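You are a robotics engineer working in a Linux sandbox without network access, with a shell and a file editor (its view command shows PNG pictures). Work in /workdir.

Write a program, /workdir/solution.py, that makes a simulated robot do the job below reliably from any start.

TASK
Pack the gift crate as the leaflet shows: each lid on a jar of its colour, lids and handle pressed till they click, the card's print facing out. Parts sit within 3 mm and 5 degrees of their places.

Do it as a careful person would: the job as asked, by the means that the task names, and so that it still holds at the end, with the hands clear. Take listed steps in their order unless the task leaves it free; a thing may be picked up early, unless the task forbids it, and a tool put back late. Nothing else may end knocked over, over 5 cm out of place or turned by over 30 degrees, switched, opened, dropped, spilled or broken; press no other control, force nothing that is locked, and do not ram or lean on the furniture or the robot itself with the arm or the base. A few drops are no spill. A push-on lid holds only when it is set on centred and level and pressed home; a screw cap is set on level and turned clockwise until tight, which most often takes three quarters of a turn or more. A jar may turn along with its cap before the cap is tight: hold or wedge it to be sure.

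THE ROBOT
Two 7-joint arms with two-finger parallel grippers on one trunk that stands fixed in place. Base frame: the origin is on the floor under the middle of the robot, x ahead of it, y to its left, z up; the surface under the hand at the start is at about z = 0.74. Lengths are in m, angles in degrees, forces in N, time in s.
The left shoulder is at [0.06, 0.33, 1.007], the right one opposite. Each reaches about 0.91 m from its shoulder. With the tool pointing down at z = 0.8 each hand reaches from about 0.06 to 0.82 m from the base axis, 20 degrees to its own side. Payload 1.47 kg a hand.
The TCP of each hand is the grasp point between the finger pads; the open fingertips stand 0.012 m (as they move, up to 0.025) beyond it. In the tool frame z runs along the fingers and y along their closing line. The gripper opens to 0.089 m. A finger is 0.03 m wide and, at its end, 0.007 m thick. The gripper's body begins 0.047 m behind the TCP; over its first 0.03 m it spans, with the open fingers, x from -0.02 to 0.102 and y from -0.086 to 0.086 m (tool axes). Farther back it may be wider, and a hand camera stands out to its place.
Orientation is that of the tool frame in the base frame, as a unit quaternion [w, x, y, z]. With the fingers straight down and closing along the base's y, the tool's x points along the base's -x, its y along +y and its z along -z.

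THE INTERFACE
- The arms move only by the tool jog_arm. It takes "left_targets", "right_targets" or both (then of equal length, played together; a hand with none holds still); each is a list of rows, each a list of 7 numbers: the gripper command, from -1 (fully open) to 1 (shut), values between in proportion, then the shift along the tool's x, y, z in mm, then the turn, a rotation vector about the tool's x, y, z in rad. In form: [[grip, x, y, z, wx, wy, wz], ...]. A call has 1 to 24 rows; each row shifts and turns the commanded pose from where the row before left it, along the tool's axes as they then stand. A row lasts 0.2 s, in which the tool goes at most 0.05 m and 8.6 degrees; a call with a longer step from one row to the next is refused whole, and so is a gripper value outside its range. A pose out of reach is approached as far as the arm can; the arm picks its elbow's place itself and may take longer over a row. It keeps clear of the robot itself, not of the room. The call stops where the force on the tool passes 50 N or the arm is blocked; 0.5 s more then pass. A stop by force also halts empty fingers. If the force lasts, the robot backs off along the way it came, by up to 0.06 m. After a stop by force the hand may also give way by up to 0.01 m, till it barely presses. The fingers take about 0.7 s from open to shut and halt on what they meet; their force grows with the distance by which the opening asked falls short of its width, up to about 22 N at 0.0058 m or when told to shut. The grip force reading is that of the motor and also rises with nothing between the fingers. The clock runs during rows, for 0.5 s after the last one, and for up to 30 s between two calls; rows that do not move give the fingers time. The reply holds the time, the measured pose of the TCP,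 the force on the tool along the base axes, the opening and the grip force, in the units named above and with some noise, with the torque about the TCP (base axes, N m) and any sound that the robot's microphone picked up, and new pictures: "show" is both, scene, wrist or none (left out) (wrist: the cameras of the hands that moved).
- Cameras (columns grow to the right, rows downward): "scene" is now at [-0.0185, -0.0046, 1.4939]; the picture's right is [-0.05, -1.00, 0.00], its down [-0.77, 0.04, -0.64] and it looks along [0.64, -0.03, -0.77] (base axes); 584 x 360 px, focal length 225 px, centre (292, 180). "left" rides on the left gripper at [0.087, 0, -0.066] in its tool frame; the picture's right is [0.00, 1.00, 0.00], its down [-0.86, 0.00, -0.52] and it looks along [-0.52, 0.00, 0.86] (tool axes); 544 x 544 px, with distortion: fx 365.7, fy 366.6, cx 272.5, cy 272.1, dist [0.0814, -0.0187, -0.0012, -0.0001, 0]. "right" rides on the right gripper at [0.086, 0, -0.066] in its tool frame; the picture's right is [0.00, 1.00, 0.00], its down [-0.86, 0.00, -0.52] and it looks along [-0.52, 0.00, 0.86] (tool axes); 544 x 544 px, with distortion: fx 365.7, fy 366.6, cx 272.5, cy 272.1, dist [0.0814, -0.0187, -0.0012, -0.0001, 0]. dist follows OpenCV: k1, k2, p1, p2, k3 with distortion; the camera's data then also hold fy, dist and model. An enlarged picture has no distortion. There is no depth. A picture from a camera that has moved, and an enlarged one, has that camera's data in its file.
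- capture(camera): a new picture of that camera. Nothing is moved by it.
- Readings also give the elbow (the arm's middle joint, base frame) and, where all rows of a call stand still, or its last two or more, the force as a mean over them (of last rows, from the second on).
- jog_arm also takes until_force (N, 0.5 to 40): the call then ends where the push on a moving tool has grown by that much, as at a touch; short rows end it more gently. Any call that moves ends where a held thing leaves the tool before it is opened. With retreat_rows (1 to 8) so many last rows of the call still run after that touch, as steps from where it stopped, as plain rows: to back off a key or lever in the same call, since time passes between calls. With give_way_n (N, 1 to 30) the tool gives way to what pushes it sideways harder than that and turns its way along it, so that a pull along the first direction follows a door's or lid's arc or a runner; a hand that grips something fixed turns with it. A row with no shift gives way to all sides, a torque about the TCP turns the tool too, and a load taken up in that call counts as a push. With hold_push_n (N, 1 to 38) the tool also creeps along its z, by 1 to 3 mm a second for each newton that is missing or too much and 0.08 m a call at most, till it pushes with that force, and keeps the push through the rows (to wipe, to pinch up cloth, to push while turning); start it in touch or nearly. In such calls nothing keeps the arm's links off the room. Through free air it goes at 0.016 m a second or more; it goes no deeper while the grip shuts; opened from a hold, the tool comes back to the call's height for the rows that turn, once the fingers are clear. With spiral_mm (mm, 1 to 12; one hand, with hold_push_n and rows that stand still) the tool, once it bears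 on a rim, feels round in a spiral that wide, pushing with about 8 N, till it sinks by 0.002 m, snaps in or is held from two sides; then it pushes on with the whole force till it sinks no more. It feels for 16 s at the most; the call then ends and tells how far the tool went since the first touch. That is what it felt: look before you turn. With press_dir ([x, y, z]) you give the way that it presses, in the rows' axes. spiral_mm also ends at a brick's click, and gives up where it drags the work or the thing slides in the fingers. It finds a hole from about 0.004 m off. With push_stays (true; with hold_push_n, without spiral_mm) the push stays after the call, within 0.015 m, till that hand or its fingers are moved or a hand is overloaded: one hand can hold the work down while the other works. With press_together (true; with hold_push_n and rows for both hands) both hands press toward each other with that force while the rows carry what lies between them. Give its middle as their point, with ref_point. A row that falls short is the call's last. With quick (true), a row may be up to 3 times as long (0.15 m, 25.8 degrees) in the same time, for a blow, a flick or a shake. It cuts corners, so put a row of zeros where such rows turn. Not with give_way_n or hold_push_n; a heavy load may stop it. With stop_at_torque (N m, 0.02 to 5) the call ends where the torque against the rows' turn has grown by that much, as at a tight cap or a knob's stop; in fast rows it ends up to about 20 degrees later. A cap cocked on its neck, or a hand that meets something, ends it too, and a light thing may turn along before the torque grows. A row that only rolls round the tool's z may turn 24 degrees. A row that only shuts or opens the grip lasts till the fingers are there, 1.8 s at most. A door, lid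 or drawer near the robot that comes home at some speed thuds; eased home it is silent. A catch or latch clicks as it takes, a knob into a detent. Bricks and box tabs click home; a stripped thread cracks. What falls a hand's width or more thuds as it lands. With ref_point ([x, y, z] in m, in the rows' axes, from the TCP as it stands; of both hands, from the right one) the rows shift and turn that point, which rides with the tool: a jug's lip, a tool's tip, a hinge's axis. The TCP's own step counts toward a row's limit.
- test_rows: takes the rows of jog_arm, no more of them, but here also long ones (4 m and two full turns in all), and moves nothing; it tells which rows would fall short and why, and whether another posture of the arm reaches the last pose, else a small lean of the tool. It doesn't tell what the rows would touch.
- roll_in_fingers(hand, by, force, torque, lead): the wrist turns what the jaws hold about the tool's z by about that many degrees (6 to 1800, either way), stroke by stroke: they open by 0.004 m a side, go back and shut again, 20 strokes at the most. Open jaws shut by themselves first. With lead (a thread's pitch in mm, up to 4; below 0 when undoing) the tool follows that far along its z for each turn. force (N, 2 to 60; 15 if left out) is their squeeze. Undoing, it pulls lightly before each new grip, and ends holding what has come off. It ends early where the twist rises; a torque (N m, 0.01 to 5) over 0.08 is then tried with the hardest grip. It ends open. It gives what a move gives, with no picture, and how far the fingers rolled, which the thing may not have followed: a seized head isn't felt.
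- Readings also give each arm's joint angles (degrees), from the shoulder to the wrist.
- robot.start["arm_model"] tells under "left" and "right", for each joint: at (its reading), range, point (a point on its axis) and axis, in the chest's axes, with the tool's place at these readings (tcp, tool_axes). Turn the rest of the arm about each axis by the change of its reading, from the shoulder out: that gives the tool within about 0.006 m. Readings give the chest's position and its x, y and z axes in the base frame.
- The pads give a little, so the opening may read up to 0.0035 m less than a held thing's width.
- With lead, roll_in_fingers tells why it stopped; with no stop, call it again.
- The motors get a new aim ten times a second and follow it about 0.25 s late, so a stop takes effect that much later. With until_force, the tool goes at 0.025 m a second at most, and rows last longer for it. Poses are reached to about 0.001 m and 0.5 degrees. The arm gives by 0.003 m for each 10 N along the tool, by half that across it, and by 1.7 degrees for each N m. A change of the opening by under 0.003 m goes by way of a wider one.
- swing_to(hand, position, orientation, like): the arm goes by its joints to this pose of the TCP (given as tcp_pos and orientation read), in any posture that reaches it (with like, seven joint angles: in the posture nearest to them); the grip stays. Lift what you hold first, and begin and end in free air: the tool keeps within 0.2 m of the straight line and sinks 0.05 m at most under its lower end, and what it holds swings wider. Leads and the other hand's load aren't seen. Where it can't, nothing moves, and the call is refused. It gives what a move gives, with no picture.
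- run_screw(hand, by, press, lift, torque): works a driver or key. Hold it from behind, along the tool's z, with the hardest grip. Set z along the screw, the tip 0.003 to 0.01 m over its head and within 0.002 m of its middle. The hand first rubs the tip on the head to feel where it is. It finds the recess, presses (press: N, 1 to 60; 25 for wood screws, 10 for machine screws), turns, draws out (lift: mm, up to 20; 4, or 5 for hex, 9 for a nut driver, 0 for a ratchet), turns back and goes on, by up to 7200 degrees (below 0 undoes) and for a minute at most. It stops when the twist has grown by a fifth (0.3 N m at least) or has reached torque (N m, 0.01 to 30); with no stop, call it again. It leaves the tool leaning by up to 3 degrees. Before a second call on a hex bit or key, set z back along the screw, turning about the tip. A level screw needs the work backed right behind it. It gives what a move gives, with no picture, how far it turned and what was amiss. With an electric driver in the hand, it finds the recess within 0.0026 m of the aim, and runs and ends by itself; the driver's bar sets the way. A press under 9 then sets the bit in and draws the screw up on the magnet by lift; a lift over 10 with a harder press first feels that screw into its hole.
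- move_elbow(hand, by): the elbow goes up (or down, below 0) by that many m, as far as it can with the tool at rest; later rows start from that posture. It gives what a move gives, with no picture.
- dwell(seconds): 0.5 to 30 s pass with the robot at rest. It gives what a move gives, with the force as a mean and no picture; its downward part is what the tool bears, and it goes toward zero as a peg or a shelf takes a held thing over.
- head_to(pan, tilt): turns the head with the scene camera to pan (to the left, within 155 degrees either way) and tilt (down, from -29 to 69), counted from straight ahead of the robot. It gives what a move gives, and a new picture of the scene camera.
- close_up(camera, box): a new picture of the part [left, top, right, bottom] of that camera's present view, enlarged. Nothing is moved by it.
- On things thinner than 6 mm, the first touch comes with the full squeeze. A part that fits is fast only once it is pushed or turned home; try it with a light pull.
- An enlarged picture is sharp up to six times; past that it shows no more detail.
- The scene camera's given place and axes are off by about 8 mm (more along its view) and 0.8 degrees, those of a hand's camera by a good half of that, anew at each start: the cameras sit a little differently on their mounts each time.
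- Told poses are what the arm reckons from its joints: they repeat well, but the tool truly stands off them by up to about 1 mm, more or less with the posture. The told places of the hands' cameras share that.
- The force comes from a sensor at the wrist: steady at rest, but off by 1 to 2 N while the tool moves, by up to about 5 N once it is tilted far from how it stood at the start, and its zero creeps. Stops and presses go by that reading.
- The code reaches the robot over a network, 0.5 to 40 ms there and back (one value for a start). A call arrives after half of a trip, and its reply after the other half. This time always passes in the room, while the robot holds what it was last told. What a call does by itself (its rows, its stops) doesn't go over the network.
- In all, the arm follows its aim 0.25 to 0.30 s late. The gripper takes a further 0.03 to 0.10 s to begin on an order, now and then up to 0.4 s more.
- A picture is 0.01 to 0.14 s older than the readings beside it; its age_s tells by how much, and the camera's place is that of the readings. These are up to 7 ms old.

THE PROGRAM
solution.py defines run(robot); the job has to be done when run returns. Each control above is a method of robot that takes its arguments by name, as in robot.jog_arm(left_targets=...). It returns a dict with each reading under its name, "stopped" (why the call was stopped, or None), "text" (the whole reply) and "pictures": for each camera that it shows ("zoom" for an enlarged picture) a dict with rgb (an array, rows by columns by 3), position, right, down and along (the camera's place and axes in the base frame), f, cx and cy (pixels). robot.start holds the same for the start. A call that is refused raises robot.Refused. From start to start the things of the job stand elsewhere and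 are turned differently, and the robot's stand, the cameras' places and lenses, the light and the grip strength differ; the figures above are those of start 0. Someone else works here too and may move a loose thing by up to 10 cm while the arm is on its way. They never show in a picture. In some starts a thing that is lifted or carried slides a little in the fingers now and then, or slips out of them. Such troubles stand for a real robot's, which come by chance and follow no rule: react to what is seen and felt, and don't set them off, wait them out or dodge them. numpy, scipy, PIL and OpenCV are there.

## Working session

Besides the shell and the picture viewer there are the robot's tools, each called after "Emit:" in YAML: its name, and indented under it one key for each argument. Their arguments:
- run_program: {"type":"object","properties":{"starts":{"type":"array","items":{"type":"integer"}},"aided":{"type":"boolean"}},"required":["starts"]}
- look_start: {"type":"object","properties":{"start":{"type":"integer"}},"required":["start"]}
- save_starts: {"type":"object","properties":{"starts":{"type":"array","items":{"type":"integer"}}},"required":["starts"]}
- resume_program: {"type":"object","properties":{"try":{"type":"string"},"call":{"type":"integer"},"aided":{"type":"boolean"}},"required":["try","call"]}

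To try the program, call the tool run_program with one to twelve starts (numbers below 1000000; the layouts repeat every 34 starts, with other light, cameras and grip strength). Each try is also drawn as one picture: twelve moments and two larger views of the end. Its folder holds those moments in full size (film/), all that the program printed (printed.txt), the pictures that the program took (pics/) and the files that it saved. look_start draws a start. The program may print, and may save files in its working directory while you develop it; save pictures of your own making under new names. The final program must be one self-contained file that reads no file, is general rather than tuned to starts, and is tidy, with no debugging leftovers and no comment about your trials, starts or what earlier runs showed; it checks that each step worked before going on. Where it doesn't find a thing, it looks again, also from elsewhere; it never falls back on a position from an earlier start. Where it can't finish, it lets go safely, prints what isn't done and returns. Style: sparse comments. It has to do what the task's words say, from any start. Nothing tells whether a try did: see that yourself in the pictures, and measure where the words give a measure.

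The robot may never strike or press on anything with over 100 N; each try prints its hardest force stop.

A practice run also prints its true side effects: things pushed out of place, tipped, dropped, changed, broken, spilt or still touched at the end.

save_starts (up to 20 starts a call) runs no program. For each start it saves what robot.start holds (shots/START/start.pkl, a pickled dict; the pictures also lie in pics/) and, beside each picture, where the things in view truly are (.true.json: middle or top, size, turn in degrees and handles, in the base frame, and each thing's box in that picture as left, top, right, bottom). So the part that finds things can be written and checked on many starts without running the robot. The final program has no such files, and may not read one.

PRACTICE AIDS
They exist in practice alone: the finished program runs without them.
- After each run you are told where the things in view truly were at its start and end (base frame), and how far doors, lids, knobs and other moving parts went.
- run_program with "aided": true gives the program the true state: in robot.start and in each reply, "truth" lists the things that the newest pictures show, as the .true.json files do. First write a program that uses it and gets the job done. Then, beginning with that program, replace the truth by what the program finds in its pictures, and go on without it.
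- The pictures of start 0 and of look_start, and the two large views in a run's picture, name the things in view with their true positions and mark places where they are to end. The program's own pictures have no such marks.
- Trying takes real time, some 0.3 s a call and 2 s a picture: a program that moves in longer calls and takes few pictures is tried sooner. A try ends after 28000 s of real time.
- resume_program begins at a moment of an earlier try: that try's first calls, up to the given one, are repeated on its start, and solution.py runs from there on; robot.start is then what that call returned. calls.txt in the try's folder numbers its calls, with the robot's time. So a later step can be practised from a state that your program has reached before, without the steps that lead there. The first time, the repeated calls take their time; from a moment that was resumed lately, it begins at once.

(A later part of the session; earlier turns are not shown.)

```bash
cd /workdir/dev; cat p0_head.py p1_model.py p2_arm.py
```

```text
"""Packs the gift crate in the leaflet's order: dividers, jars, lids, handle, card."""
import copy
import itertools
from dataclasses import dataclass, replace
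from functools import cache, cached_property

import cv2
import numpy as np
from scipy.spatial.transform import Rotation


# ---------------------------------------------------------------- rigid motions

def frame(position=(0, 0, 0), rotation=None):
    T = np.eye(4)
    T[:3, 3] = position
    if rotation is not None:
        T[:3, :3] = rotation
    return T


def shift(x=0.0, y=0.0, z=0.0):
    return frame((x, y, z))


def turn(axis, degrees):
    c, s = np.cos(np.radians(degrees)), np.sin(np.radians(degrees))
    i, j = {"x": (1, 2), "y": (2, 0), "z": (0, 1)}[axis]
    T = np.eye(4)
    T[i, i], T[i, j], T[j, i], T[j, j] = c, -s, s, c
    return T


def twist(six):
    return frame(six[:3], cv2.Rodrigues(np.array(six[3:6], float))[0])


def inverse(T):
    return frame(-T[:3, :3].T @ T[:3, 3], T[:3, :3].T)


def apply(T, points):
    return np.asarray(points, float) @ T[:3, :3].T + T[:3, 3]


def rotvec(R):
    return Rotation.from_matrix(R[:3, :3]).as_rotvec()


def heading(T):
    return np.degrees(np.arctan2(T[1, 0], T[0, 0]))


def wrap(degrees):
    return (degrees + 180) % 360 - 180


def unit(v):
    return v / np.maximum(np.linalg.norm(v, axis=-1, keepdims=True), 1e-12)


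def apart(A, B):
    """Distance (m) and angle (degrees) between two poses."""
    return np.linalg.norm(A[:3, 3] - B[:3, 3]), np.degrees(np.linalg.norm(rotvec(A[:3, :3].T @ B[:3, :3])))


def span(half, step):
    n = int(round(half / step))
    return np.arange(-n, n + 1) * step


def freedom(shifts, turns):
    """How far a pose may be off: along its axes in mm, about them in degrees."""
    return np.r_[np.broadcast_to(shifts, 3) / 1000, np.radians(np.broadcast_to(turns, 3))]


STANDING = freedom((10, 10, 0.1), (0.02, 0.02, 10))

# ---------------------------------------------------------------- solids

TABLE = 0.74
TRAY_FLOOR = 0.004
DOWN = turn("y", 180)


@dataclass
class Solid:
    """A box, or a cylinder about its own z."""
    pose: np.ndarray
    half: np.ndarray
    round: bool = False

    def at(self, T):
        return Solid(T @ self.pose, self.half, self.round)

    @cached_property
    def bounds(self):
        size = np.abs(self.pose[:3, :3]) @ self.half
        return self.pose[:3, 3] - size, self.pose[:3, 3] + size

    def distance(self, points):
        q = np.abs((points - self.pose[:3, 3]) @ self.pose[:3, :3])
        if self.round:
            q = np.stack([np.hypot(q[..., 0], q[..., 1]), q[..., 2]], -1) - self.half[1:]
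        else:
            q = q - self.half
        return np.linalg.norm(np.maximum(q, 0), axis=-1) + np.minimum(q.max(-1), 0)

    def may_hide(self, eye, points):
        to, rays = self.pose[:3, 3] - eye, unit(points - eye)
        return (to @ to - (rays @ to).max() ** 2) < (np.linalg.norm(self.half) + 0.005) ** 2

    def hides(self, eye, points, grow=0.0):
        back = inverse(self.pose)
        o = apply(back, eye)
        d = apply(back, points) - o
        d = np.where(np.abs(d) < 1e-9, 1e-9, d)
        half = self.half + grow
        a, b = (-half - o) / d, (half - o) / d
        enter, leave = np.minimum(a, b).max(-1), np.maximum(a, b).min(-1)
        if self.round:
            dd = (d[..., :2] ** 2).sum(-1)
            mid = -(d[..., :2] @ o[:2]) / dd
            chord = mid ** 2 - (o[:2] @ o[:2] - half[0] ** 2) / dd
            root = np.sqrt(np.maximum(chord, 0))
            enter, leave = np.maximum(enter, mid - root), np.minimum(leave, mid + root)
        return (enter < leave) & (enter < 1) & (leave > 0)

    def skin(self, spacing):
        axes = [np.linspace(-h, h, int(np.ceil(2 * h / spacing)) + 1) for h in self.half]
        p = np.stack(np.meshgrid(*axes), -1).reshape(-1, 3)
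        p = p[(np.abs(p) > self.half - 1e-9).any(1)]
        if self.round:
            p[:, :2] = unit(p[:, :2]) * np.abs(p[:, :2]).max(1, keepdims=True)
        return apply(self.pose, p)


def block(x, y, z):
    """A box given by its extents in mm; a single number stands for plus and minus that."""
    ends = np.array([(-e, e) if np.isscalar(e) else sorted(e) for e in (x, y, z)]) / 1000
    return Solid(frame(ends.mean(1)), (ends[:, 1] - ends[:, 0]) / 2)


def drum(radius, z):
    return Solid(block(radius, radius, z).pose, block(radius, radius, z).half, True)


def link(a, b, width, thickness):
    """A bar between two points (mm) of the tool's y-z plane."""
    a, b = np.array([0, *a]) / 1000, np.array([0, *b]) / 1000
    pose = frame((a + b) / 2) @ turn("x", np.degrees(np.arctan2(b[2] - a[2], b[1] - a[1])))
    return Solid(pose, np.array([width / 2000, np.linalg.norm(b - a) / 2, thickness / 2000]))


def fingertip(opening):
    """How far the fingertips stand beyond the TCP."""
    return np.sqrt(0.052 ** 2 - (opening / 2 - 0.010) ** 2) - 0.0268


def finger_solids(opening):
    w, tip = opening * 500, fingertip(opening) * 1000
    pivot = (w + 12, tip - 47)
    knuckle = (np.interp(w, (0, 22, 44), (48, 66, 81)), np.interp(w, (0, 22, 44), (-41, -50, -67)))
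    one = [block(15, (w, w + 7), (tip - 40, tip)), block(8, (w + 7, w + 14), (tip - 42, tip - 8)),
           block(14, (w + 2, w + 20), (tip - 54, tip - 40)), link(pivot, (22, -52), 28, 12),
           link(pivot, knuckle, 16, 13), link(knuckle, (45, -82), 16, 14)]
    return one + [s.at(turn("z", 180)) for s in one]


PALM = [block((-24, 30), 54, (-90, -47)), block((-36, 38), 56, (-150, -90)), drum(50, (-200, -150)),
        drum(68, (-310, -190)), block((-56, -30), 16, (-126, -78))]
CAMERA_MOUNT = [block(14, 14, 14).at(shift(0.092, 0, -0.083) @ turn("y", -31)),
                block(30, 7, 7).at(shift(0.060, 0, -0.104) @ turn("y", -31))]


def hand_solids(T, opening):
    return [s.at(T) for s in finger_solids(opening) + PALM + CAMERA_MOUNT]


@cache
def hand_points(*openings):
    fingers = [s.skin(0.005) for opening in openings for s in finger_solids(opening)]
    return np.vstack(fingers + [s.skin(0.014) for s in PALM + CAMERA_MOUNT])


def clearance(points, solids, limit=0.03):
    """Smallest distance from the points to the solids, counted up to limit."""
    points = points[points[:, 2] < max((s.bounds[1][2] for s in solids), default=0) + limit]
    low, high = points.min(0, initial=9) - limit, points.max(0, initial=-9) + limit
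    best = limit
    for s in solids:
        a, b = s.bounds
        if (a < high).all() and (b > low).all():
            near = points[points[:, 2] < b[2] + limit]
            best = min(best, s.distance(near).min(initial=limit))
    return best

# ---------------------------------------------------------------- arms

MAX_OPENING = 0.0888
STRETCH = (0.19, 0.646)
ROLL_LIMIT = 158


class Trouble(Exception):
    """A step did not work; it may be tried again."""


def tool_pose(position, yaw, tilt=0.0):
    """Fingers down, turned about the vertical, then tilted about their closing line."""
    return frame(position) @ turn("z", yaw) @ DOWN @ turn("y", tilt)


def yaw_and_swing(T):
    q = Rotation.from_matrix((T @ DOWN)[:3, :3]).as_quat()
    yaw = np.degrees(2 * np.arctan2(q[2], q[3]))
    return yaw, rotvec(turn("z", -yaw) @ T @ DOWN)


def between(A, B, extra_turn=0, step=0.045):
    """Poses from A (left out) to B; whatever is upright in the hand at both ends stays so."""
    (ya, sa), (yb, sb) = yaw_and_swing(A), yaw_and_swing(B)
    spin = wrap(yb - ya) + extra_turn
    angle = np.hypot(spin, np.degrees(np.linalg.norm(sb - sa)))
    n = int(max(1, np.ceil(apart(A, B)[0] / step - 1e-6), np.ceil(angle / 7.5)))
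    return [frame(A[:3, 3] + f * (B[:3, 3] - A[:3, 3])) @ turn("z", ya + f * spin)
            @ twist([0, 0, 0, *(sa + f * (sb - sa))]) @ DOWN for f in np.arange(1, n + 1) / n]


class Arm:
    def __init__(self, robot, side, readings):
        self.robot, self.side, self.readings = robot, side, readings
        self.sign = 1 if side == "left" else -1
        self.shoulder = np.array(readings["chest position"]) + robot.start["arm_model"][side]["point"][0]
        self.rest = tool_pose((0.34, 0.60 * self.sign, 1.03), 130 * self.sign)
        self.camera = None
        self.aim = self.pose
        self.command = -1.0
        self.heard = ""
        self.load = self.grip = None

    @property
    def pose(self):
        w, x, y, z = self.readings[self.side + "_orientation"]
        return frame(self.readings[self.side + "_tcp_pos"], Rotation.from_quat([x, y, z, w]).as_matrix())

    @property
    def opening(self):
        return self.readings[self.side + "_width"]

    @property
    def load_pose(self):
        return self.pose @ inverse(self.grip.pose)

    @property
    def points(self):
        """The skin of the hand and of its load, in the tool's axes."""
        points = hand_points(round(self.opening, 3))
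        return np.vstack([points, apply(inverse(self.grip.pose), self.load.shape.skin)]) if self.load else points

    def posture(self, T):
        """Distance from shoulder to wrist, and the last joint's angle, with the elbow up."""
        x, y, z = (T[:3, 3] - 0.247 * T[:3, 2] - self.shoulder) @ T[:3, :3]
        return np.hypot(z, np.hypot(x, y) - 0.0757), self.sign * np.degrees(np.arctan2(y, x))

    def drawn_in(self, T):
        """The nearest pose at the same height that the arm can stretch to."""
        inward = unit((self.shoulder - T[:3, 3]) * [1, 1, 0])
        for _ in range(6):
            T = frame(inward * max(0, self.posture(T)[0] - STRETCH[1] + 0.001)) @ T
        return T

    def note(self, reply):
        self.readings.update({k: v for k, v in reply.items() if k != "pictures"})
        self.heard += str(reply.get("heard", ""))
        return reply

    def follow(self, poses, **options):
        """Runs through the poses; returns why the arm stopped, if it did."""
        poses = [T for A, B in zip([self.aim] + poses, poses) for T in between(A, B, step=0.049)]
        for i in range(0, len(poses), 24):
            rows = []
            for T in poses[i:i + 24]:
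                step = inverse(self.aim) @ T
                rows.append([self.command, *(step[:3, 3] * 1000).tolist(), *rotvec(step).tolist()])
                self.aim = T
            reply = self.note(self.robot.jog_arm(**{self.side + "_targets": rows}, **options))
            miss = inverse(self.aim) @ self.pose
            if reply["stopped"] or np.greater(apart(self.aim, self.pose), (0.005, 2.5)).any():
                self.aim = self.pose
                return reply["stopped"] or "fell short"
            self.aim = self.aim @ twist(0.5 * np.r_[miss[:3, 3], rotvec(miss)])
        return None

    def move(self, T, step=0.045, **options):
        return self.follow(between(self.aim, T, step=step), **options)

    def column(self, T, step):
        """Poses straight up or down to T, bent inward only where the arm is too short."""
        heights = self.aim[2, 3] - T[2, 3]
        base = T if heights > 0 else shift(z=-heights) @ self.aim
        return [self.drawn_in(shift(z=h) @ base) for h in np.linspace(heights, 0, int(abs(heights) / step) + 2)[1:]]

    def settle(self, T, tolerance=0.0005):
        for _ in range(4):
            if np.less(apart(self.pose, T), (tolerance, 0.4)).all():
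                return
            if self.move(T, step=0.02):
                raise Trouble("the hand did not get to its pose")

    def swing(self, T):
        wrist = T[:3, 3] - 0.247 * T[:3, 2] - self.shoulder
        like = [-self.sign * np.degrees(np.arctan2(wrist[1], wrist[0])), 10, 0, 100, 0, 75, self.posture(T)[1]]
        x, y, z, w = Rotation.from_matrix(T[:3, :3]).as_quat().tolist()
        self.note(self.robot.swing_to(hand=self.side, position=T[:3, 3].tolist(), orientation=[w, x, y, z],
                                      like=[float(a) for a in like]))
        self.aim = self.pose

    def open_to(self, opening):
        self.command = float(np.clip(1 - 2 * opening / MAX_OPENING, -1, 1))
        self.note(self.robot.jog_arm(**{self.side + "_targets": [[self.command, 0, 0, 0, 0, 0, 0]]}))
```

```bash
cd /workdir/dev; cat p3_view.py p4_shape.py p5_fit.py p6_find.py
```

```text
# ---------------------------------------------------------------- pictures

class Camera:
    """mount is its told pose in the tool's axes; error is how it truly sits from there."""

    def __init__(self, name, mount=None):
        self.name, self.mount = name, mount
        self.play = freedom((4, 4, 8), 0.5) if mount is None else freedom((3, 3, 6), 0.35)
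        self.error = np.zeros(6)
        self.white = None


def told_pose(picture):
    u, _, v = np.linalg.svd(np.array([picture["right"], picture["down"], picture["along"]]).T)
    return frame(picture["position"], u @ v)


def white_of(rgb):
    """The colour of the table and the wall: the commonest tint among the brighter pixels."""
    pixels = rgb[::4, ::4].reshape(-1, 3) + 1
    pixels = pixels[(pixels.min(1) > np.percentile(pixels.min(1), 60)) & (pixels.max(1) < 250)]
    tint = pixels / pixels.mean(1, keepdims=True)
    return np.median(tint[np.ptp(tint, axis=1) <= np.median(np.ptp(tint, axis=1)) + 0.1], axis=0)


class View:
    """One picture, with the robot's own parts that may stand in its way."""

    def __init__(self, camera, picture, body=(), tool=None):
        self.camera, self.body, self.tool = camera, list(body), tool
        self.told = told_pose(picture) if tool is None else tool @ camera.mount
        self.focal = float(picture["f"]), float(picture.get("fy", picture["f"]))
        self.centre = float(picture["cx"]), float(picture["cy"])
        self.lens = [float(k) for k in picture.get("dist", np.zeros(5))]
        self.rgb = picture["rgb"].astype(np.float32)
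        self.size = np.array(self.rgb.shape[1::-1], np.int32)
        if camera.white is None:
            camera.white = white_of(self.rgb)
        self.smooth = cv2.GaussianBlur(np.sqrt(self.rgb + 8) * 16, (0, 0), 0.7)

    @property
    def pose(self):
        return self.told @ twist(self.camera.error)

    @property
    def eye(self):
        return self.pose[:3, 3]

    def unhidden(self, T):
        """This view without the robot's parts, in other axes."""
        view = copy.copy(self)
        view.told, view.body = T @ self.told, []
        return view

    def project(self, points):
        back = inverse(self.pose).astype(points.dtype)
        x, y, z = np.moveaxis(points @ back[:3, :3].T + back[:3, 3], -1, 0)
        x, y = (np.clip(a / np.maximum(z, 1e-3), -1.4, 1.4) for a in (x, y))
        (k1, k2, p1, p2), (fx, fy), (cx, cy) = self.lens[:4], self.focal, self.centre
        r2 = x * x + y * y
        scale = 1 + r2 * (k1 + k2 * r2) + 2 * (p2 * x + p1 * y)
        return np.stack([(x * scale + p2 * r2) * fx + cx, (y * scale + p1 * r2) * fy + cy], -1)

    def pixels(self, points):
        uv = np.clip((self.project(points) + 0.5).astype(np.int32), 0, self.size - 1)
        return uv[..., 0], uv[..., 1]

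    def pixel_size(self, point):
        return np.linalg.norm(point - self.eye) / self.focal[0]

    def shows(self, points, solids=(), grow=0.001, anywhere=False):
        """Which points the solids leave in sight; with anywhere, the frame and the robot don't count."""
        uv, eye = self.project(points), self.eye
        seen = ((uv > 4) & (uv < self.size - 5)).all(-1) | anywhere
        for group, margin in (([] if anywhere else self.body, 0.002), (solids, grow)):
            for s in group:
                if seen.any() and s.may_hide(eye, points[seen]):
                    seen[seen] = ~s.hides(eye, points[seen], margin)
        return seen

    @cached_property
    def masks(self):
        balanced = cv2.GaussianBlur(self.rgb, (0, 0), 0.7) / self.camera.white.astype(np.float32)
        hue, saturation, value = np.moveaxis(cv2.cvtColor(balanced, cv2.COLOR_RGB2HSV), 2, 0)
        glare, shade = value > 1.2 * np.median(value), value < 0.6 * np.median(value)

        def within(low, high, least, most=1.0):
            return ((hue - low) % 360 < high - low) & (saturation > least) & (saturation <= most)

        return {"red": within(-20, np.where(shade, 22, 16), np.where(glare, 0.2, 0.45)),
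                "green": within(117, 168, np.where(glare, 0.16, 0.3)),
                "yellow": within(40, 66, np.where(glare, 0.25, 0.62)), "blue": within(185, 232, 0.42),
                "wood": within(26, 75, 0.3, 0.7), "sticks": within(14, 48, 0.3), "brown": within(-5, 33, np.where(glare, 0.1, 0.2)),
                "plain": saturation < 0.33}

    def coloured(self, colour, points):
        u, v = self.pixels(points)
        return self.masks[colour][v, u]

    def normals(self, points, tangents):
        return unit(self.project(points + 1e-4 * tangents) - self.project(points))[:, ::-1] * [1, -1]

    @cached_property
    def edges(self):
        """How much of an edge each pixel is, from 0 to 1, for eight directions."""
        gx, gy = (cv2.Sobel(self.smooth, -1, *d) / 8 for d in ((1, 0), (0, 1)))
        across = np.stack([np.linalg.norm(gx * np.cos(a) + gy * np.sin(a), axis=2)
                           for a in np.arange(8, dtype=np.float32) * np.float32(np.pi / 8)], -1)
        strength = np.maximum(across - np.roll(across, 4, -1), 0)
        return cv2.GaussianBlur(strength / (strength + 5), (0, 0), 0.8)

    def nearest_edges(self, points, tangents, white, reach):
        """For each point of an outline: whether an edge (or a white line) runs near it, its pixel and its normal."""
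        uv, n = self.project(points), self.normals(points, tangents)
        steps = span(reach + 2.5, 0.5)
        profile = 0
        for k in (-2, -1, 0, 1, 2):
            at = (uv[:, None] + steps[:, None] * n[:, None] + k * n[:, None, ::-1] * [1, -1]).astype(np.float32)
            profile = profile + cv2.remap(self.smooth, at[..., 0], at[..., 1], cv2.INTER_CUBIC) / 5
        slope, blue = np.linalg.norm(profile[:, 5:-3] - profile[:, 3:-5], axis=2), profile[..., 2]
        ridge = blue[:, 4:-4] - 0.5 * (blue[:, 8:] + blue[:, :-8]) - 0.25 * np.abs(blue[:, 8:] - blue[:, :-8])
        strength = np.where(white[:, None], ridge, slope)
        a, b, c, steps = strength[:, :-2], strength[:, 1:-1], strength[:, 2:], steps[5:-5]
        peaks = np.where((b >= a) & (b > c), b * np.exp(-0.5 * (steps / reach) ** 2), 0)
        best = np.arange(len(uv)), peaks.argmax(1)
        offset = steps[best[1]] + 0.25 * (a - c)[best] / np.minimum((a - 2 * b + c)[best], -1e-6)
        return peaks[best] > 2.5, uv + offset[:, None] * n, n


# ---------------------------------------------------------------- the things of the job

def polyline(*corners, spacing=4.0, facing=(0, 0, 0)):
    """Rows of point, direction, facing and whiteness along lines between corners given in mm."""
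    out = []
    for a, b in zip(np.array(corners[:-1], float), np.array(corners[1:], float)):
        length = np.linalg.norm(b - a)
        at = np.linspace(2, length - 2, int(round(length / spacing))) if length > 8 else length * np.array([0.4, 0.6])
        out += [np.r_[(a + s * (b - a) / length) / 1000, (b - a) / length, facing, 0] for s in at]
    return np.array(out)


def rectangle(x, y, z, spacing=4.0):
    (x0, x1), (y0, y1) = [(-e, e) if np.isscalar(e) else e for e in (x, y)]
    return polyline((x0, y0, z), (x1, y0, z), (x1, y1, z), (x0, y1, z), (x0, y0, z), spacing=spacing)


def circle(radius, z, facing=0, count=48, white=False):
    """facing: 1 for a line that shows on the side toward the eye, -1 on the other side."""
    a = np.arange(count) * 2 * np.pi / count
    out, along = np.c_[np.cos(a), np.sin(a), 0 * a], np.c_[-np.sin(a), np.cos(a), 0 * a]
    return np.c_[(out * radius + [0, 0, z]) / 1000, along, out * facing + [0, 0, 0.3 * (facing < 0)], 0 * a + white]


def plate(half, thickness, height, bevel=0):
    """The edges of an upright plate."""
    x, y, top = half - bevel, thickness / 2, height - bevel
    lines = [polyline((-x, k * y, height), (x, k * y, height), spacing=5) for k in (1, -1)]
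    lines += [polyline((j * half, k * y, top), (j * half, k * y, bevel), spacing=2.5) for j in (1, -1) for k in (1, -1)]
    return lines + [polyline((j * x, -y, height), (j * x, y, height)) for j in (1, -1)]


def moved(T, lines):
    return np.c_[apply(T, lines[:, :3]), lines[:, 3:6] @ T[:3, :3].T, lines[:, 6:9] @ T[:3, :3].T, lines[:, 9]]


def facing(lines, eye, least=0.15):
    return lines[~lines[:, 6:9].any(1) | ((unit(eye - lines[:, :3]) * lines[:, 6:9]).sum(1) > least)]


@dataclass(eq=False)
class Shape:
    """Origin in the middle of the underside, x along the length, z up."""
    name: str
    solids: list
    lines: list
    opaque: list = None
    side: tuple = None
    paint: list = None
    bare: list = None

    def at(self, T):
        return [s.at(T) for s in self.solids]

    @cached_property
    def skin(self):
        return np.vstack([s.skin(0.008) for s in self.solids])

    def visible(self, lines, T, view, others):
        lines = facing(np.vstack(lines), apply(inverse(T), view.eye))
        points = apply(T, lines[:, :3])
        own = [s.at(T) for s in self.opaque or self.solids]
        shown = view.shows(points, own, -0.0006, anywhere=True)
        return lines[shown & view.shows(points, others)], shown.sum()

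    def outline(self, T, view, others=()):
        """The points, directions and whiteness, in the shape's axes, of the edges that the view can show."""
        lines = list(self.lines)
        if self.side:
            (radius, low, high), (x, y, _) = self.side, apply(inverse(T), view.eye) * 1000
            for k in (1, -1) if np.hypot(x, y) > 2 * radius else ():
                a = np.arctan2(y, x) + k * np.arccos(radius / np.hypot(x, y))
                lines.append(polyline(*[(radius * np.cos(a), radius * np.sin(a), z) for z in (low, high)], spacing=3))
        lines = self.visible(lines, T, view, others)[0]
        return lines[:, :3], lines[:, 3:6], lines[:, 9] > 0


BOTH = (1, -1)
LEANING = turn("y", -60)

CRATE = Shape(
    "crate",
    [block(100, 68, (0, 7)), block(46, (-77, -68), (0, 25))]
    + [s for k in BOTH for s in (block(100.5, (62 * k, 68.6 * k), (0, 48)), block((93.9 * k, 100.5 * k), 68, (0, 48)),
                                 block((100 * k, 113 * k), 16, (0, 47)))],
    [rectangle(100.5, 68.6, 48), rectangle(93.9, 62.0, 48)])
TRAY = Shape(
    "tray",
    [block(140, 125, (0, 4))] + [s for k in BOTH for s in (block(140, (119 * k, 125 * k), (0, 12)),
                                                           block((134 * k, 140 * k), 125, (0, 12)))],
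    [polyline(*ends, spacing=8) for k in BOTH for ends in (((-128, 125 * k, 11), (128, 125 * k, 11)),
                                                           ((140 * k, -113, 11), (140 * k, 113, 11)))])
LEAFLET = Shape(
    "leaflet",
    [block((0, 297), 210, (-30, 0)).at(LEANING), block((90, 150), 210, (0, 150)), block((45, 150), 210, (0, 75))],
    [moved(LEANING, rectangle((1, 297), 210, 0, spacing=10))])
WALL = Shape("wall", [block((190, 300), 1500, (0, 800))], [])
LONG = Shape("long divider", [block(93, 2, (0, 40))], plate(93, 4, 40, 2))
SHORT = Shape("short divider", [block(61, 2, (0, 40))], plate(61, 4, 40, 2))
CARD = Shape("card", [block(40, 1.5, (0, 56))], plate(40, 3, 56))
HANDLE = Shape(
    "handle",
    [block(109, 9, (107, 119))] + [block((101.5 * k, 109.5 * k), 9, (0, 107)) for k in BOTH],
    [line for k in BOTH for line in (polyline((-108, 8.7 * k, 119), (108, 8.7 * k, 119), facing=(0, -k, 0.3)),
                                     polyline((-108, 8.7 * k, 107), (108, 8.7 * k, 107), facing=(0, k, 0)),
                                     polyline((108.5 * k, -8, 119), (108.5 * k, 8, 119), spacing=1.5))]
    + [polyline((u * j, 8.9 * k, 102), (u * j, 8.9 * k, 25), spacing=6) for u in (101.5, 109.5) for j in BOTH for k in BOTH])
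JAR = Shape(
    "jar", [drum(26, (0, 73)), drum(23.5, (73, 85))],
    [circle(26.3, 47.3, 1, 96, white=True), circle(26.3, 11.4, 1, 32, white=True), circle(26.3, 50, -1, 40)],
    opaque=[drum(26, (8, 49)), drum(20, (49, 80))], side=(26.3, 8, 70),
    paint=[circle(26, z, 1, 36) for z in (16, 26, 42)], bare=[circle(26, 60, 1, 36), circle(29, -3, 1, 36)])
STICKS = [circle(radius, 82, 0, 9) for radius in (5, 11)] + [circle(20, z, 1, 24) for z in (62, 74)]
LID = Shape(
    "lid", [drum(26.5, (0, 12))], [circle(25.5, 12, 1), circle(26.5, 0, 1), circle(26.5, 11, -1, 64)], side=(26.5, 1, 11),
    paint=[circle(radius, 12, 0, radius) for radius in (7, 15, 23)], bare=[circle(33, 12, -1, 36), circle(33, 0, 1, 36)])
PADS = Shape("fingertips", [], [polyline(*ends, spacing=1.5) for k in BOTH for ends in (
    ((12, 44.85 * k, 11.4), (-14, 44.85 * k, 11.4)), ((-15.6, 44.85 * k, 10), (-15.6, 44.85 * k, -17)),
    ((15, 51.9 * k, 12), (15, 51.9 * k, -4)), ((15, 44.4 * k, 10.3), (15, 52.9 * k, 10.3)))])

COLOURS = ("red", "green", "yellow")
ACROSS = turn("z", -90)
CLIPS = ([(LONG, shift(0.118, 0, 0.006) @ ACROSS), (SHORT, shift(0.081, 0, 0.006) @ ACROSS),
          (SHORT, shift(0.044, 0, 0.006) @ ACROSS)],
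         [(HANDLE, shift(0, -0.088, 0.006)), (CARD, shift(0.122, 0.036, 0.006) @ ACROSS)])


@dataclass(eq=False)
class Part:
    shape: Shape
    pose: np.ndarray
    colour: str = ""
    quality: float = 1.0
    blur: float = 0.01
    place: np.ndarray = None

    def __str__(self):
        return f"{self.colour} {self.shape.name}".strip()

    @property
    def solids(self):
        return self.shape.at(self.pose)

    @property
    def upright(self):
        return self.pose[2, 2] > 0.997

    @property
    def foot(self):
        return apply(self.pose, self.shape.skin)[:, 2].min()


# ---------------------------------------------------------------- fitting shapes to pictures

def search(shape, T, views, others=(), x=0.0, y=0.0, z=0.0, spins=(0.0,), axis="z"):
    """The pose near T whose outline lies best on edges, and how well (0 to 1)."""
    step = 1.5 * min(view.pixel_size(T[:3, 3]) for view in views)
    shifts = np.stack(np.meshgrid(span(x, step), span(y, step), span(z, 1.5 * step)), -1).reshape(-1, 3)
    moves = (shifts @ T[:3, :3].T).astype(np.float32)[:, None]
    outlines = [shape.outline(T, view, others) for view in views]
    best = 0.0, T
    for spin in spins:
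        turned, total, count = T @ turn(axis, spin), 0.0, 0
        for view, (points, tangents, _) in zip(views, outlines):
            every = 1 + len(points) // 80
            points, tangents = apply(turned, points[::every]), tangents[::every] @ turned[:3, :3].T
            if len(points):
                nx, ny = view.normals(points, tangents).T
                way = np.rint(np.arctan2(ny, nx) * 8 / np.pi).astype(int) % 8
                u, v = view.pixels(points.astype(np.float32) + moves)
                total, count = total + view.edges[v, u, way].sum(1), count + len(points)
        if count and total.max() / count > best[0]:
            best = total.max() / count, T @ frame(shifts[total.argmax()]) @ turn(axis, spin)
    return best[1], best[0]


@dataclass
class Matches:
    """Outline points of a shape and the edges found for them in one view."""
    view: View
    points: np.ndarray
    pixels: np.ndarray
    normals: np.ndarray
    sought: int

    def errors(self, T):
        return ((self.view.project(apply(T, self.points)) - self.pixels) * self.normals).sum(1)


def match(shape, T, view, others, reach):
    points, tangents, white = shape.outline(T, view, others)
    if not len(points):
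        return Matches(view, points, np.zeros((0, 2)), np.zeros((0, 2)), 0)
    found, pixels, normals = view.nearest_edges(apply(T, points), tangents @ T[:3, :3].T, white, reach)
    return Matches(view, points[found], pixels[found], normals[found], len(points))


def solve(errors, p, scale=0.6):
    """Least squares that gives little weight to stray edges; the unknowns are counted in their freedoms."""
    for _ in range(6):
        e, unknowns = errors(p), np.eye(len(p))
        J = np.array([errors(p + 1e-4 * d) - e for d in unknowns]) / 1e-4
        weighed = J / (1 + (e / scale) ** 2)
        p = p - np.linalg.solve(weighed @ J.T + unknowns, weighed @ e + p)
    return p


def fit(shape, T, views, others=(), free=STANDING, reaches=(3, 2, 1.5)):
    """The pose refined on the edges, the share of the outline that they bear out, and its number of points."""
    start, p = T, np.zeros(6)
    free = free * [1, 1, 1, 1, 1, not shape.side]
    for reach in reaches:
        matches = [match(shape, T, view, others, reach) for view in views]
        p = solve(lambda p: np.concatenate([m.errors(start @ twist(free * p)) for m in matches]), p, reach / 3)
        T = start @ twist(free * p)
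    sought = sum(m.sought for m in matches)
    return T, sum((np.abs(m.errors(T)) < 1).sum() for m in matches) / max(sought, 1), sought


def sighting(shape, T, view, others=()):
    """The edges of a shape near T in a view whose camera is not yet calibrated."""
    T = fit(shape, T, [view], others, freedom(4, 1))[0]
    m = match(shape, T, view, others, 1.5)
    good = np.abs(m.errors(T)) < 1
    return Matches(view, m.points[good], m.pixels[good], m.normals[good], m.sought)


def adjust(camera, pads, rims=(), crate=np.eye(4), free=STANDING):
    """Sets the camera's error from sightings of the fingertips and of the crate; returns the crate's pose."""
    def errors(p):
        camera.error = camera.play * p[:6]
        return np.concatenate([m.errors(np.eye(4)) for m in pads] + [0.4 * m.errors(crate @ twist(free * p[6:])) for m in rims])

    p = solve(errors, solve(errors, np.r_[camera.error / camera.play, np.zeros(6)], 100), 1)
    errors(p)
    return crate @ twist(free * p[6:])


def calibrate(camera, views, crate, others=()):
    """Finds how a hand's camera sits, from its open fingertips and the crate's rim; returns the crate's pose."""
    bare = [view.unhidden(inverse(view.tool)) for view in views]
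    T, _ = search(PADS, np.eye(4), bare[:3], (), 0.014, 0.011, 0.018)
    pads = [sighting(PADS, T, view) for view in bare]
    adjust(camera, pads)
    rims = [sighting(CRATE, search(CRATE, crate, [view], others, 0.03, 0.03, 0, span(4, 1))[0], view, others) for view in views]
    rims = [m for m in rims if len(m.points) > max(60, 0.5 * m.sought)]
    if len(rims) < 2:
        raise Trouble("the crate does not show in the hand's camera")
    return adjust(camera, pads, rims, crate)


# ---------------------------------------------------------------- finding things

CELL = 0.004
IN_FINGERS = freedom((4, 0.3, 4), (0.3, 6, 0.1))
LIKELY = {JAR: 0.35, LID: 0.55}
PLAN = np.stack(np.meshgrid(np.arange(0.26, 1.0, CELL), np.arange(-0.76, 0.6, CELL), [TABLE], indexing="ij"), -1)[:, :, 0]


def patches(view, colour, height, half, spins=(0,), count=3, least=0.15):
    """Poses on the table where a rectangle at that height is best filled with a colour."""
    points = (PLAN + [0, 0, height]).astype(np.float32)
    mask = (view.coloured(colour, points) & view.shows(points)).astype(np.float32)
    offsets = np.stack(np.meshgrid(*[span(np.hypot(*half) + 0.02, CELL)] * 2, indexing="ij"), -1)
    scores = []
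    for spin in spins:
        out = (np.abs(offsets @ turn("z", spin)[:2, :2]) - half).max(-1)
        kernel = (out < 0) - 0.5 * ((out > 0.008) & (out < 0.016))
        scores.append(cv2.filter2D(mask, -1, kernel / (out < 0).sum(), borderType=cv2.BORDER_CONSTANT))
    best, which, poses = np.max(scores, 0), np.argmax(scores, 0), []
    while len(poses) < count and best.max() > least:
        at = np.unravel_index(best.argmax(), best.shape)
        poses.append(frame(PLAN[at]) @ turn("z", spins[which[at]]))
        best[np.linalg.norm(PLAN - PLAN[at], axis=2) < 1.5 * min(half)] = 0
    return poses


def locate(shape, T, views, others, reach, spin=0, free=STANDING):
    """Searches round T and refines; returns the pose and the share of its outline that was found."""
    step = np.degrees(1.5 * min(view.pixel_size(T[:3, 3]) for view in views) / max(s.half.max() for s in shape.solids))
    T = search(shape, T, views, others, reach, reach, 0, span(spin, step))[0]
    T, share, count = fit(shape, T, views, others, free)
    return T, share * min(1, count / 24)


def track(shape, T, view, others, reach=0.004):
    """Like locate, for a thing that has most likely stayed where it was."""
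    kept, share, count = fit(shape, T, [view], others)
    found = locate(shape, T, [view], others, reach, 0 if shape.side else 1)
    return max((kept, share * min(1, count / 24)), found, key=lambda f: f[1] + 0.03 * (f[0] is kept))


def find_in_fingers(shape, T, view):
    """The pose of a held jar or lid, which may have slid or turned between the pads."""
    middle, best = shift(z=shape.solids[0].half[2]), (T, 0)
    for tilt in (0, 5, -5, 10, -10, 16, -16, 24, -24):
        guess = search(shape, T @ middle @ turn("y", tilt) @ inverse(middle), [view], (), 0.005, 0, 0.008)[0]
        pose, share, _ = fit(shape, guess, [view], (), IN_FINGERS)
        best = max(best, (pose, share), key=lambda f: f[1] + 0.02 * (f is best))
    return best


def paint_score(shape, colour, T, view, others, reach=0.0):
    """The place near T where a jar or lid suits the colours best, how well, and how much of it is in sight."""
    shifts = np.stack(np.meshgrid(span(reach, 0.002), span(reach, 0.002), [0]), -1).reshape(-1, 1, 3)

    def share(lines, name, default):
        lines, total = shape.visible(lines, T, view, others)
        found = view.coloured(name, apply(T, lines[:, :3]) + shifts).mean(1) if len(lines) > 3 else default
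        return found + np.zeros(len(shifts)), len(lines) / max(total, 12)

    score, in_sight = share(shape.paint, colour, 0)
    score -= 0.7 * share(shape.bare, colour, 0)[0]
    if shape is JAR:
        score *= np.minimum(1, 0.5 + share(STICKS, "sticks", 0.3)[0])
    near = score >= score.max() - 0.02
    return frame(shifts[near].mean(0)[0]) @ T, score.max(), in_sight


def judge(shape, colour, T, view, others, ground):
    """The jar or lid that may stand near T; its quality is 0 where the view cannot tell."""
    for reach in (0.02, 0.006):
        T, score, _ = paint_score(shape, colour, ground(T), view, others, reach)
        if score < 0.25:
            return Part(shape, T, colour, 0)
    T, share = locate(shape, ground(T), [view], others, 0.006)
    _, score, in_sight = paint_score(shape, colour, T, view, others)
    sunk = clearance(apply(T, circle(20, 18 if shape is JAR else 11, 0, 12)[:, :3]), others) < 0
    quality = 0 if sunk or in_sight < 0.25 else score * share * min(1, 0.6 + in_sight)
    return Part(shape, frame(T[:3, 3]), colour, quality, view.pixel_size(T[:3, 3]) / max(in_sight, 0.1))


def gap(a, b):
    return np.linalg.norm((a.pose - b.pose)[:2, 3])


def spot(view, others, ground):
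    """The jars and lids that a view shows whole, the surest first."""
    guesses = []
    for colour in COLOURS:
        for T in patches(view, colour, 0.012, (0.02, 0.02), count=14, least=0.1):
            toward = unit((view.eye - T[:3, 3]) * [1, 1, 0])
            slope = np.linalg.norm((view.eye - T[:3, 3])[:2]) / (view.eye[2] - TABLE)
            guesses += [(LID, colour, T), (JAR, colour, frame(toward * (0.017 * slope - 0.02)) @ T)]
    found = []
    for part, guess in sorted(((judge(*g, view, others, ground), g) for g in guesses), key=lambda j: -j[0].quality):
        if part.quality > 0 and all(gap(part, p) > 0.045 for p in found):
            nearby = [s for p in found for s in p.solids if gap(part, p) < 0.2]
            part = judge(*guess, view, others + nearby, ground) if nearby else part
            if part.quality > LIKELY[part.shape]:
                found.append(part)
    room = np.vstack([circle(22, z, 0, 12) for z in (10, 75)])[:, :3]
    return [p for p in found if view.shows(apply(p.pose, room)).mean() > 0.85]


def holder_contrast(crate, views):
    """How the card holder's spot stands out from the same line beside it; middling where it is hidden."""
    def colour(view, y, z, *ends):
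        points = apply(crate, np.vstack([polyline((a, y, z), (b, y, z), spacing=2) for a, b in ends])[:, :3])
        u, v = view.pixels(points[view.shows(points, CRATE.at(crate)[2:], 0)])
        return np.log(np.median(view.rgb[v, u], axis=0) + 4) if len(u) > 7 else np.full(3, np.nan)

    contrasts = [np.linalg.norm(colour(view, *line, (54, 70), (-70, -54)) - colour(view, *line, (-40, 40)))
                 for view in views for line in ((-71, 25), (-75, 25), (-77, 20))]
    return np.nanmean([0.35] + contrasts)


def brownness(shape, T, view):
    """How much of the top edge of a wooden part shows its colour."""
    top = shape.solids[0]
    points = apply(T @ top.pose, np.linspace([-0.9, 0, 1], [0.9, 0, 1], 40) * top.half)
    points = points[view.shows(points)]
    return (view.coloured("brown", points) | view.coloured("wood", points)).mean() if len(points) > 4 else 0
```

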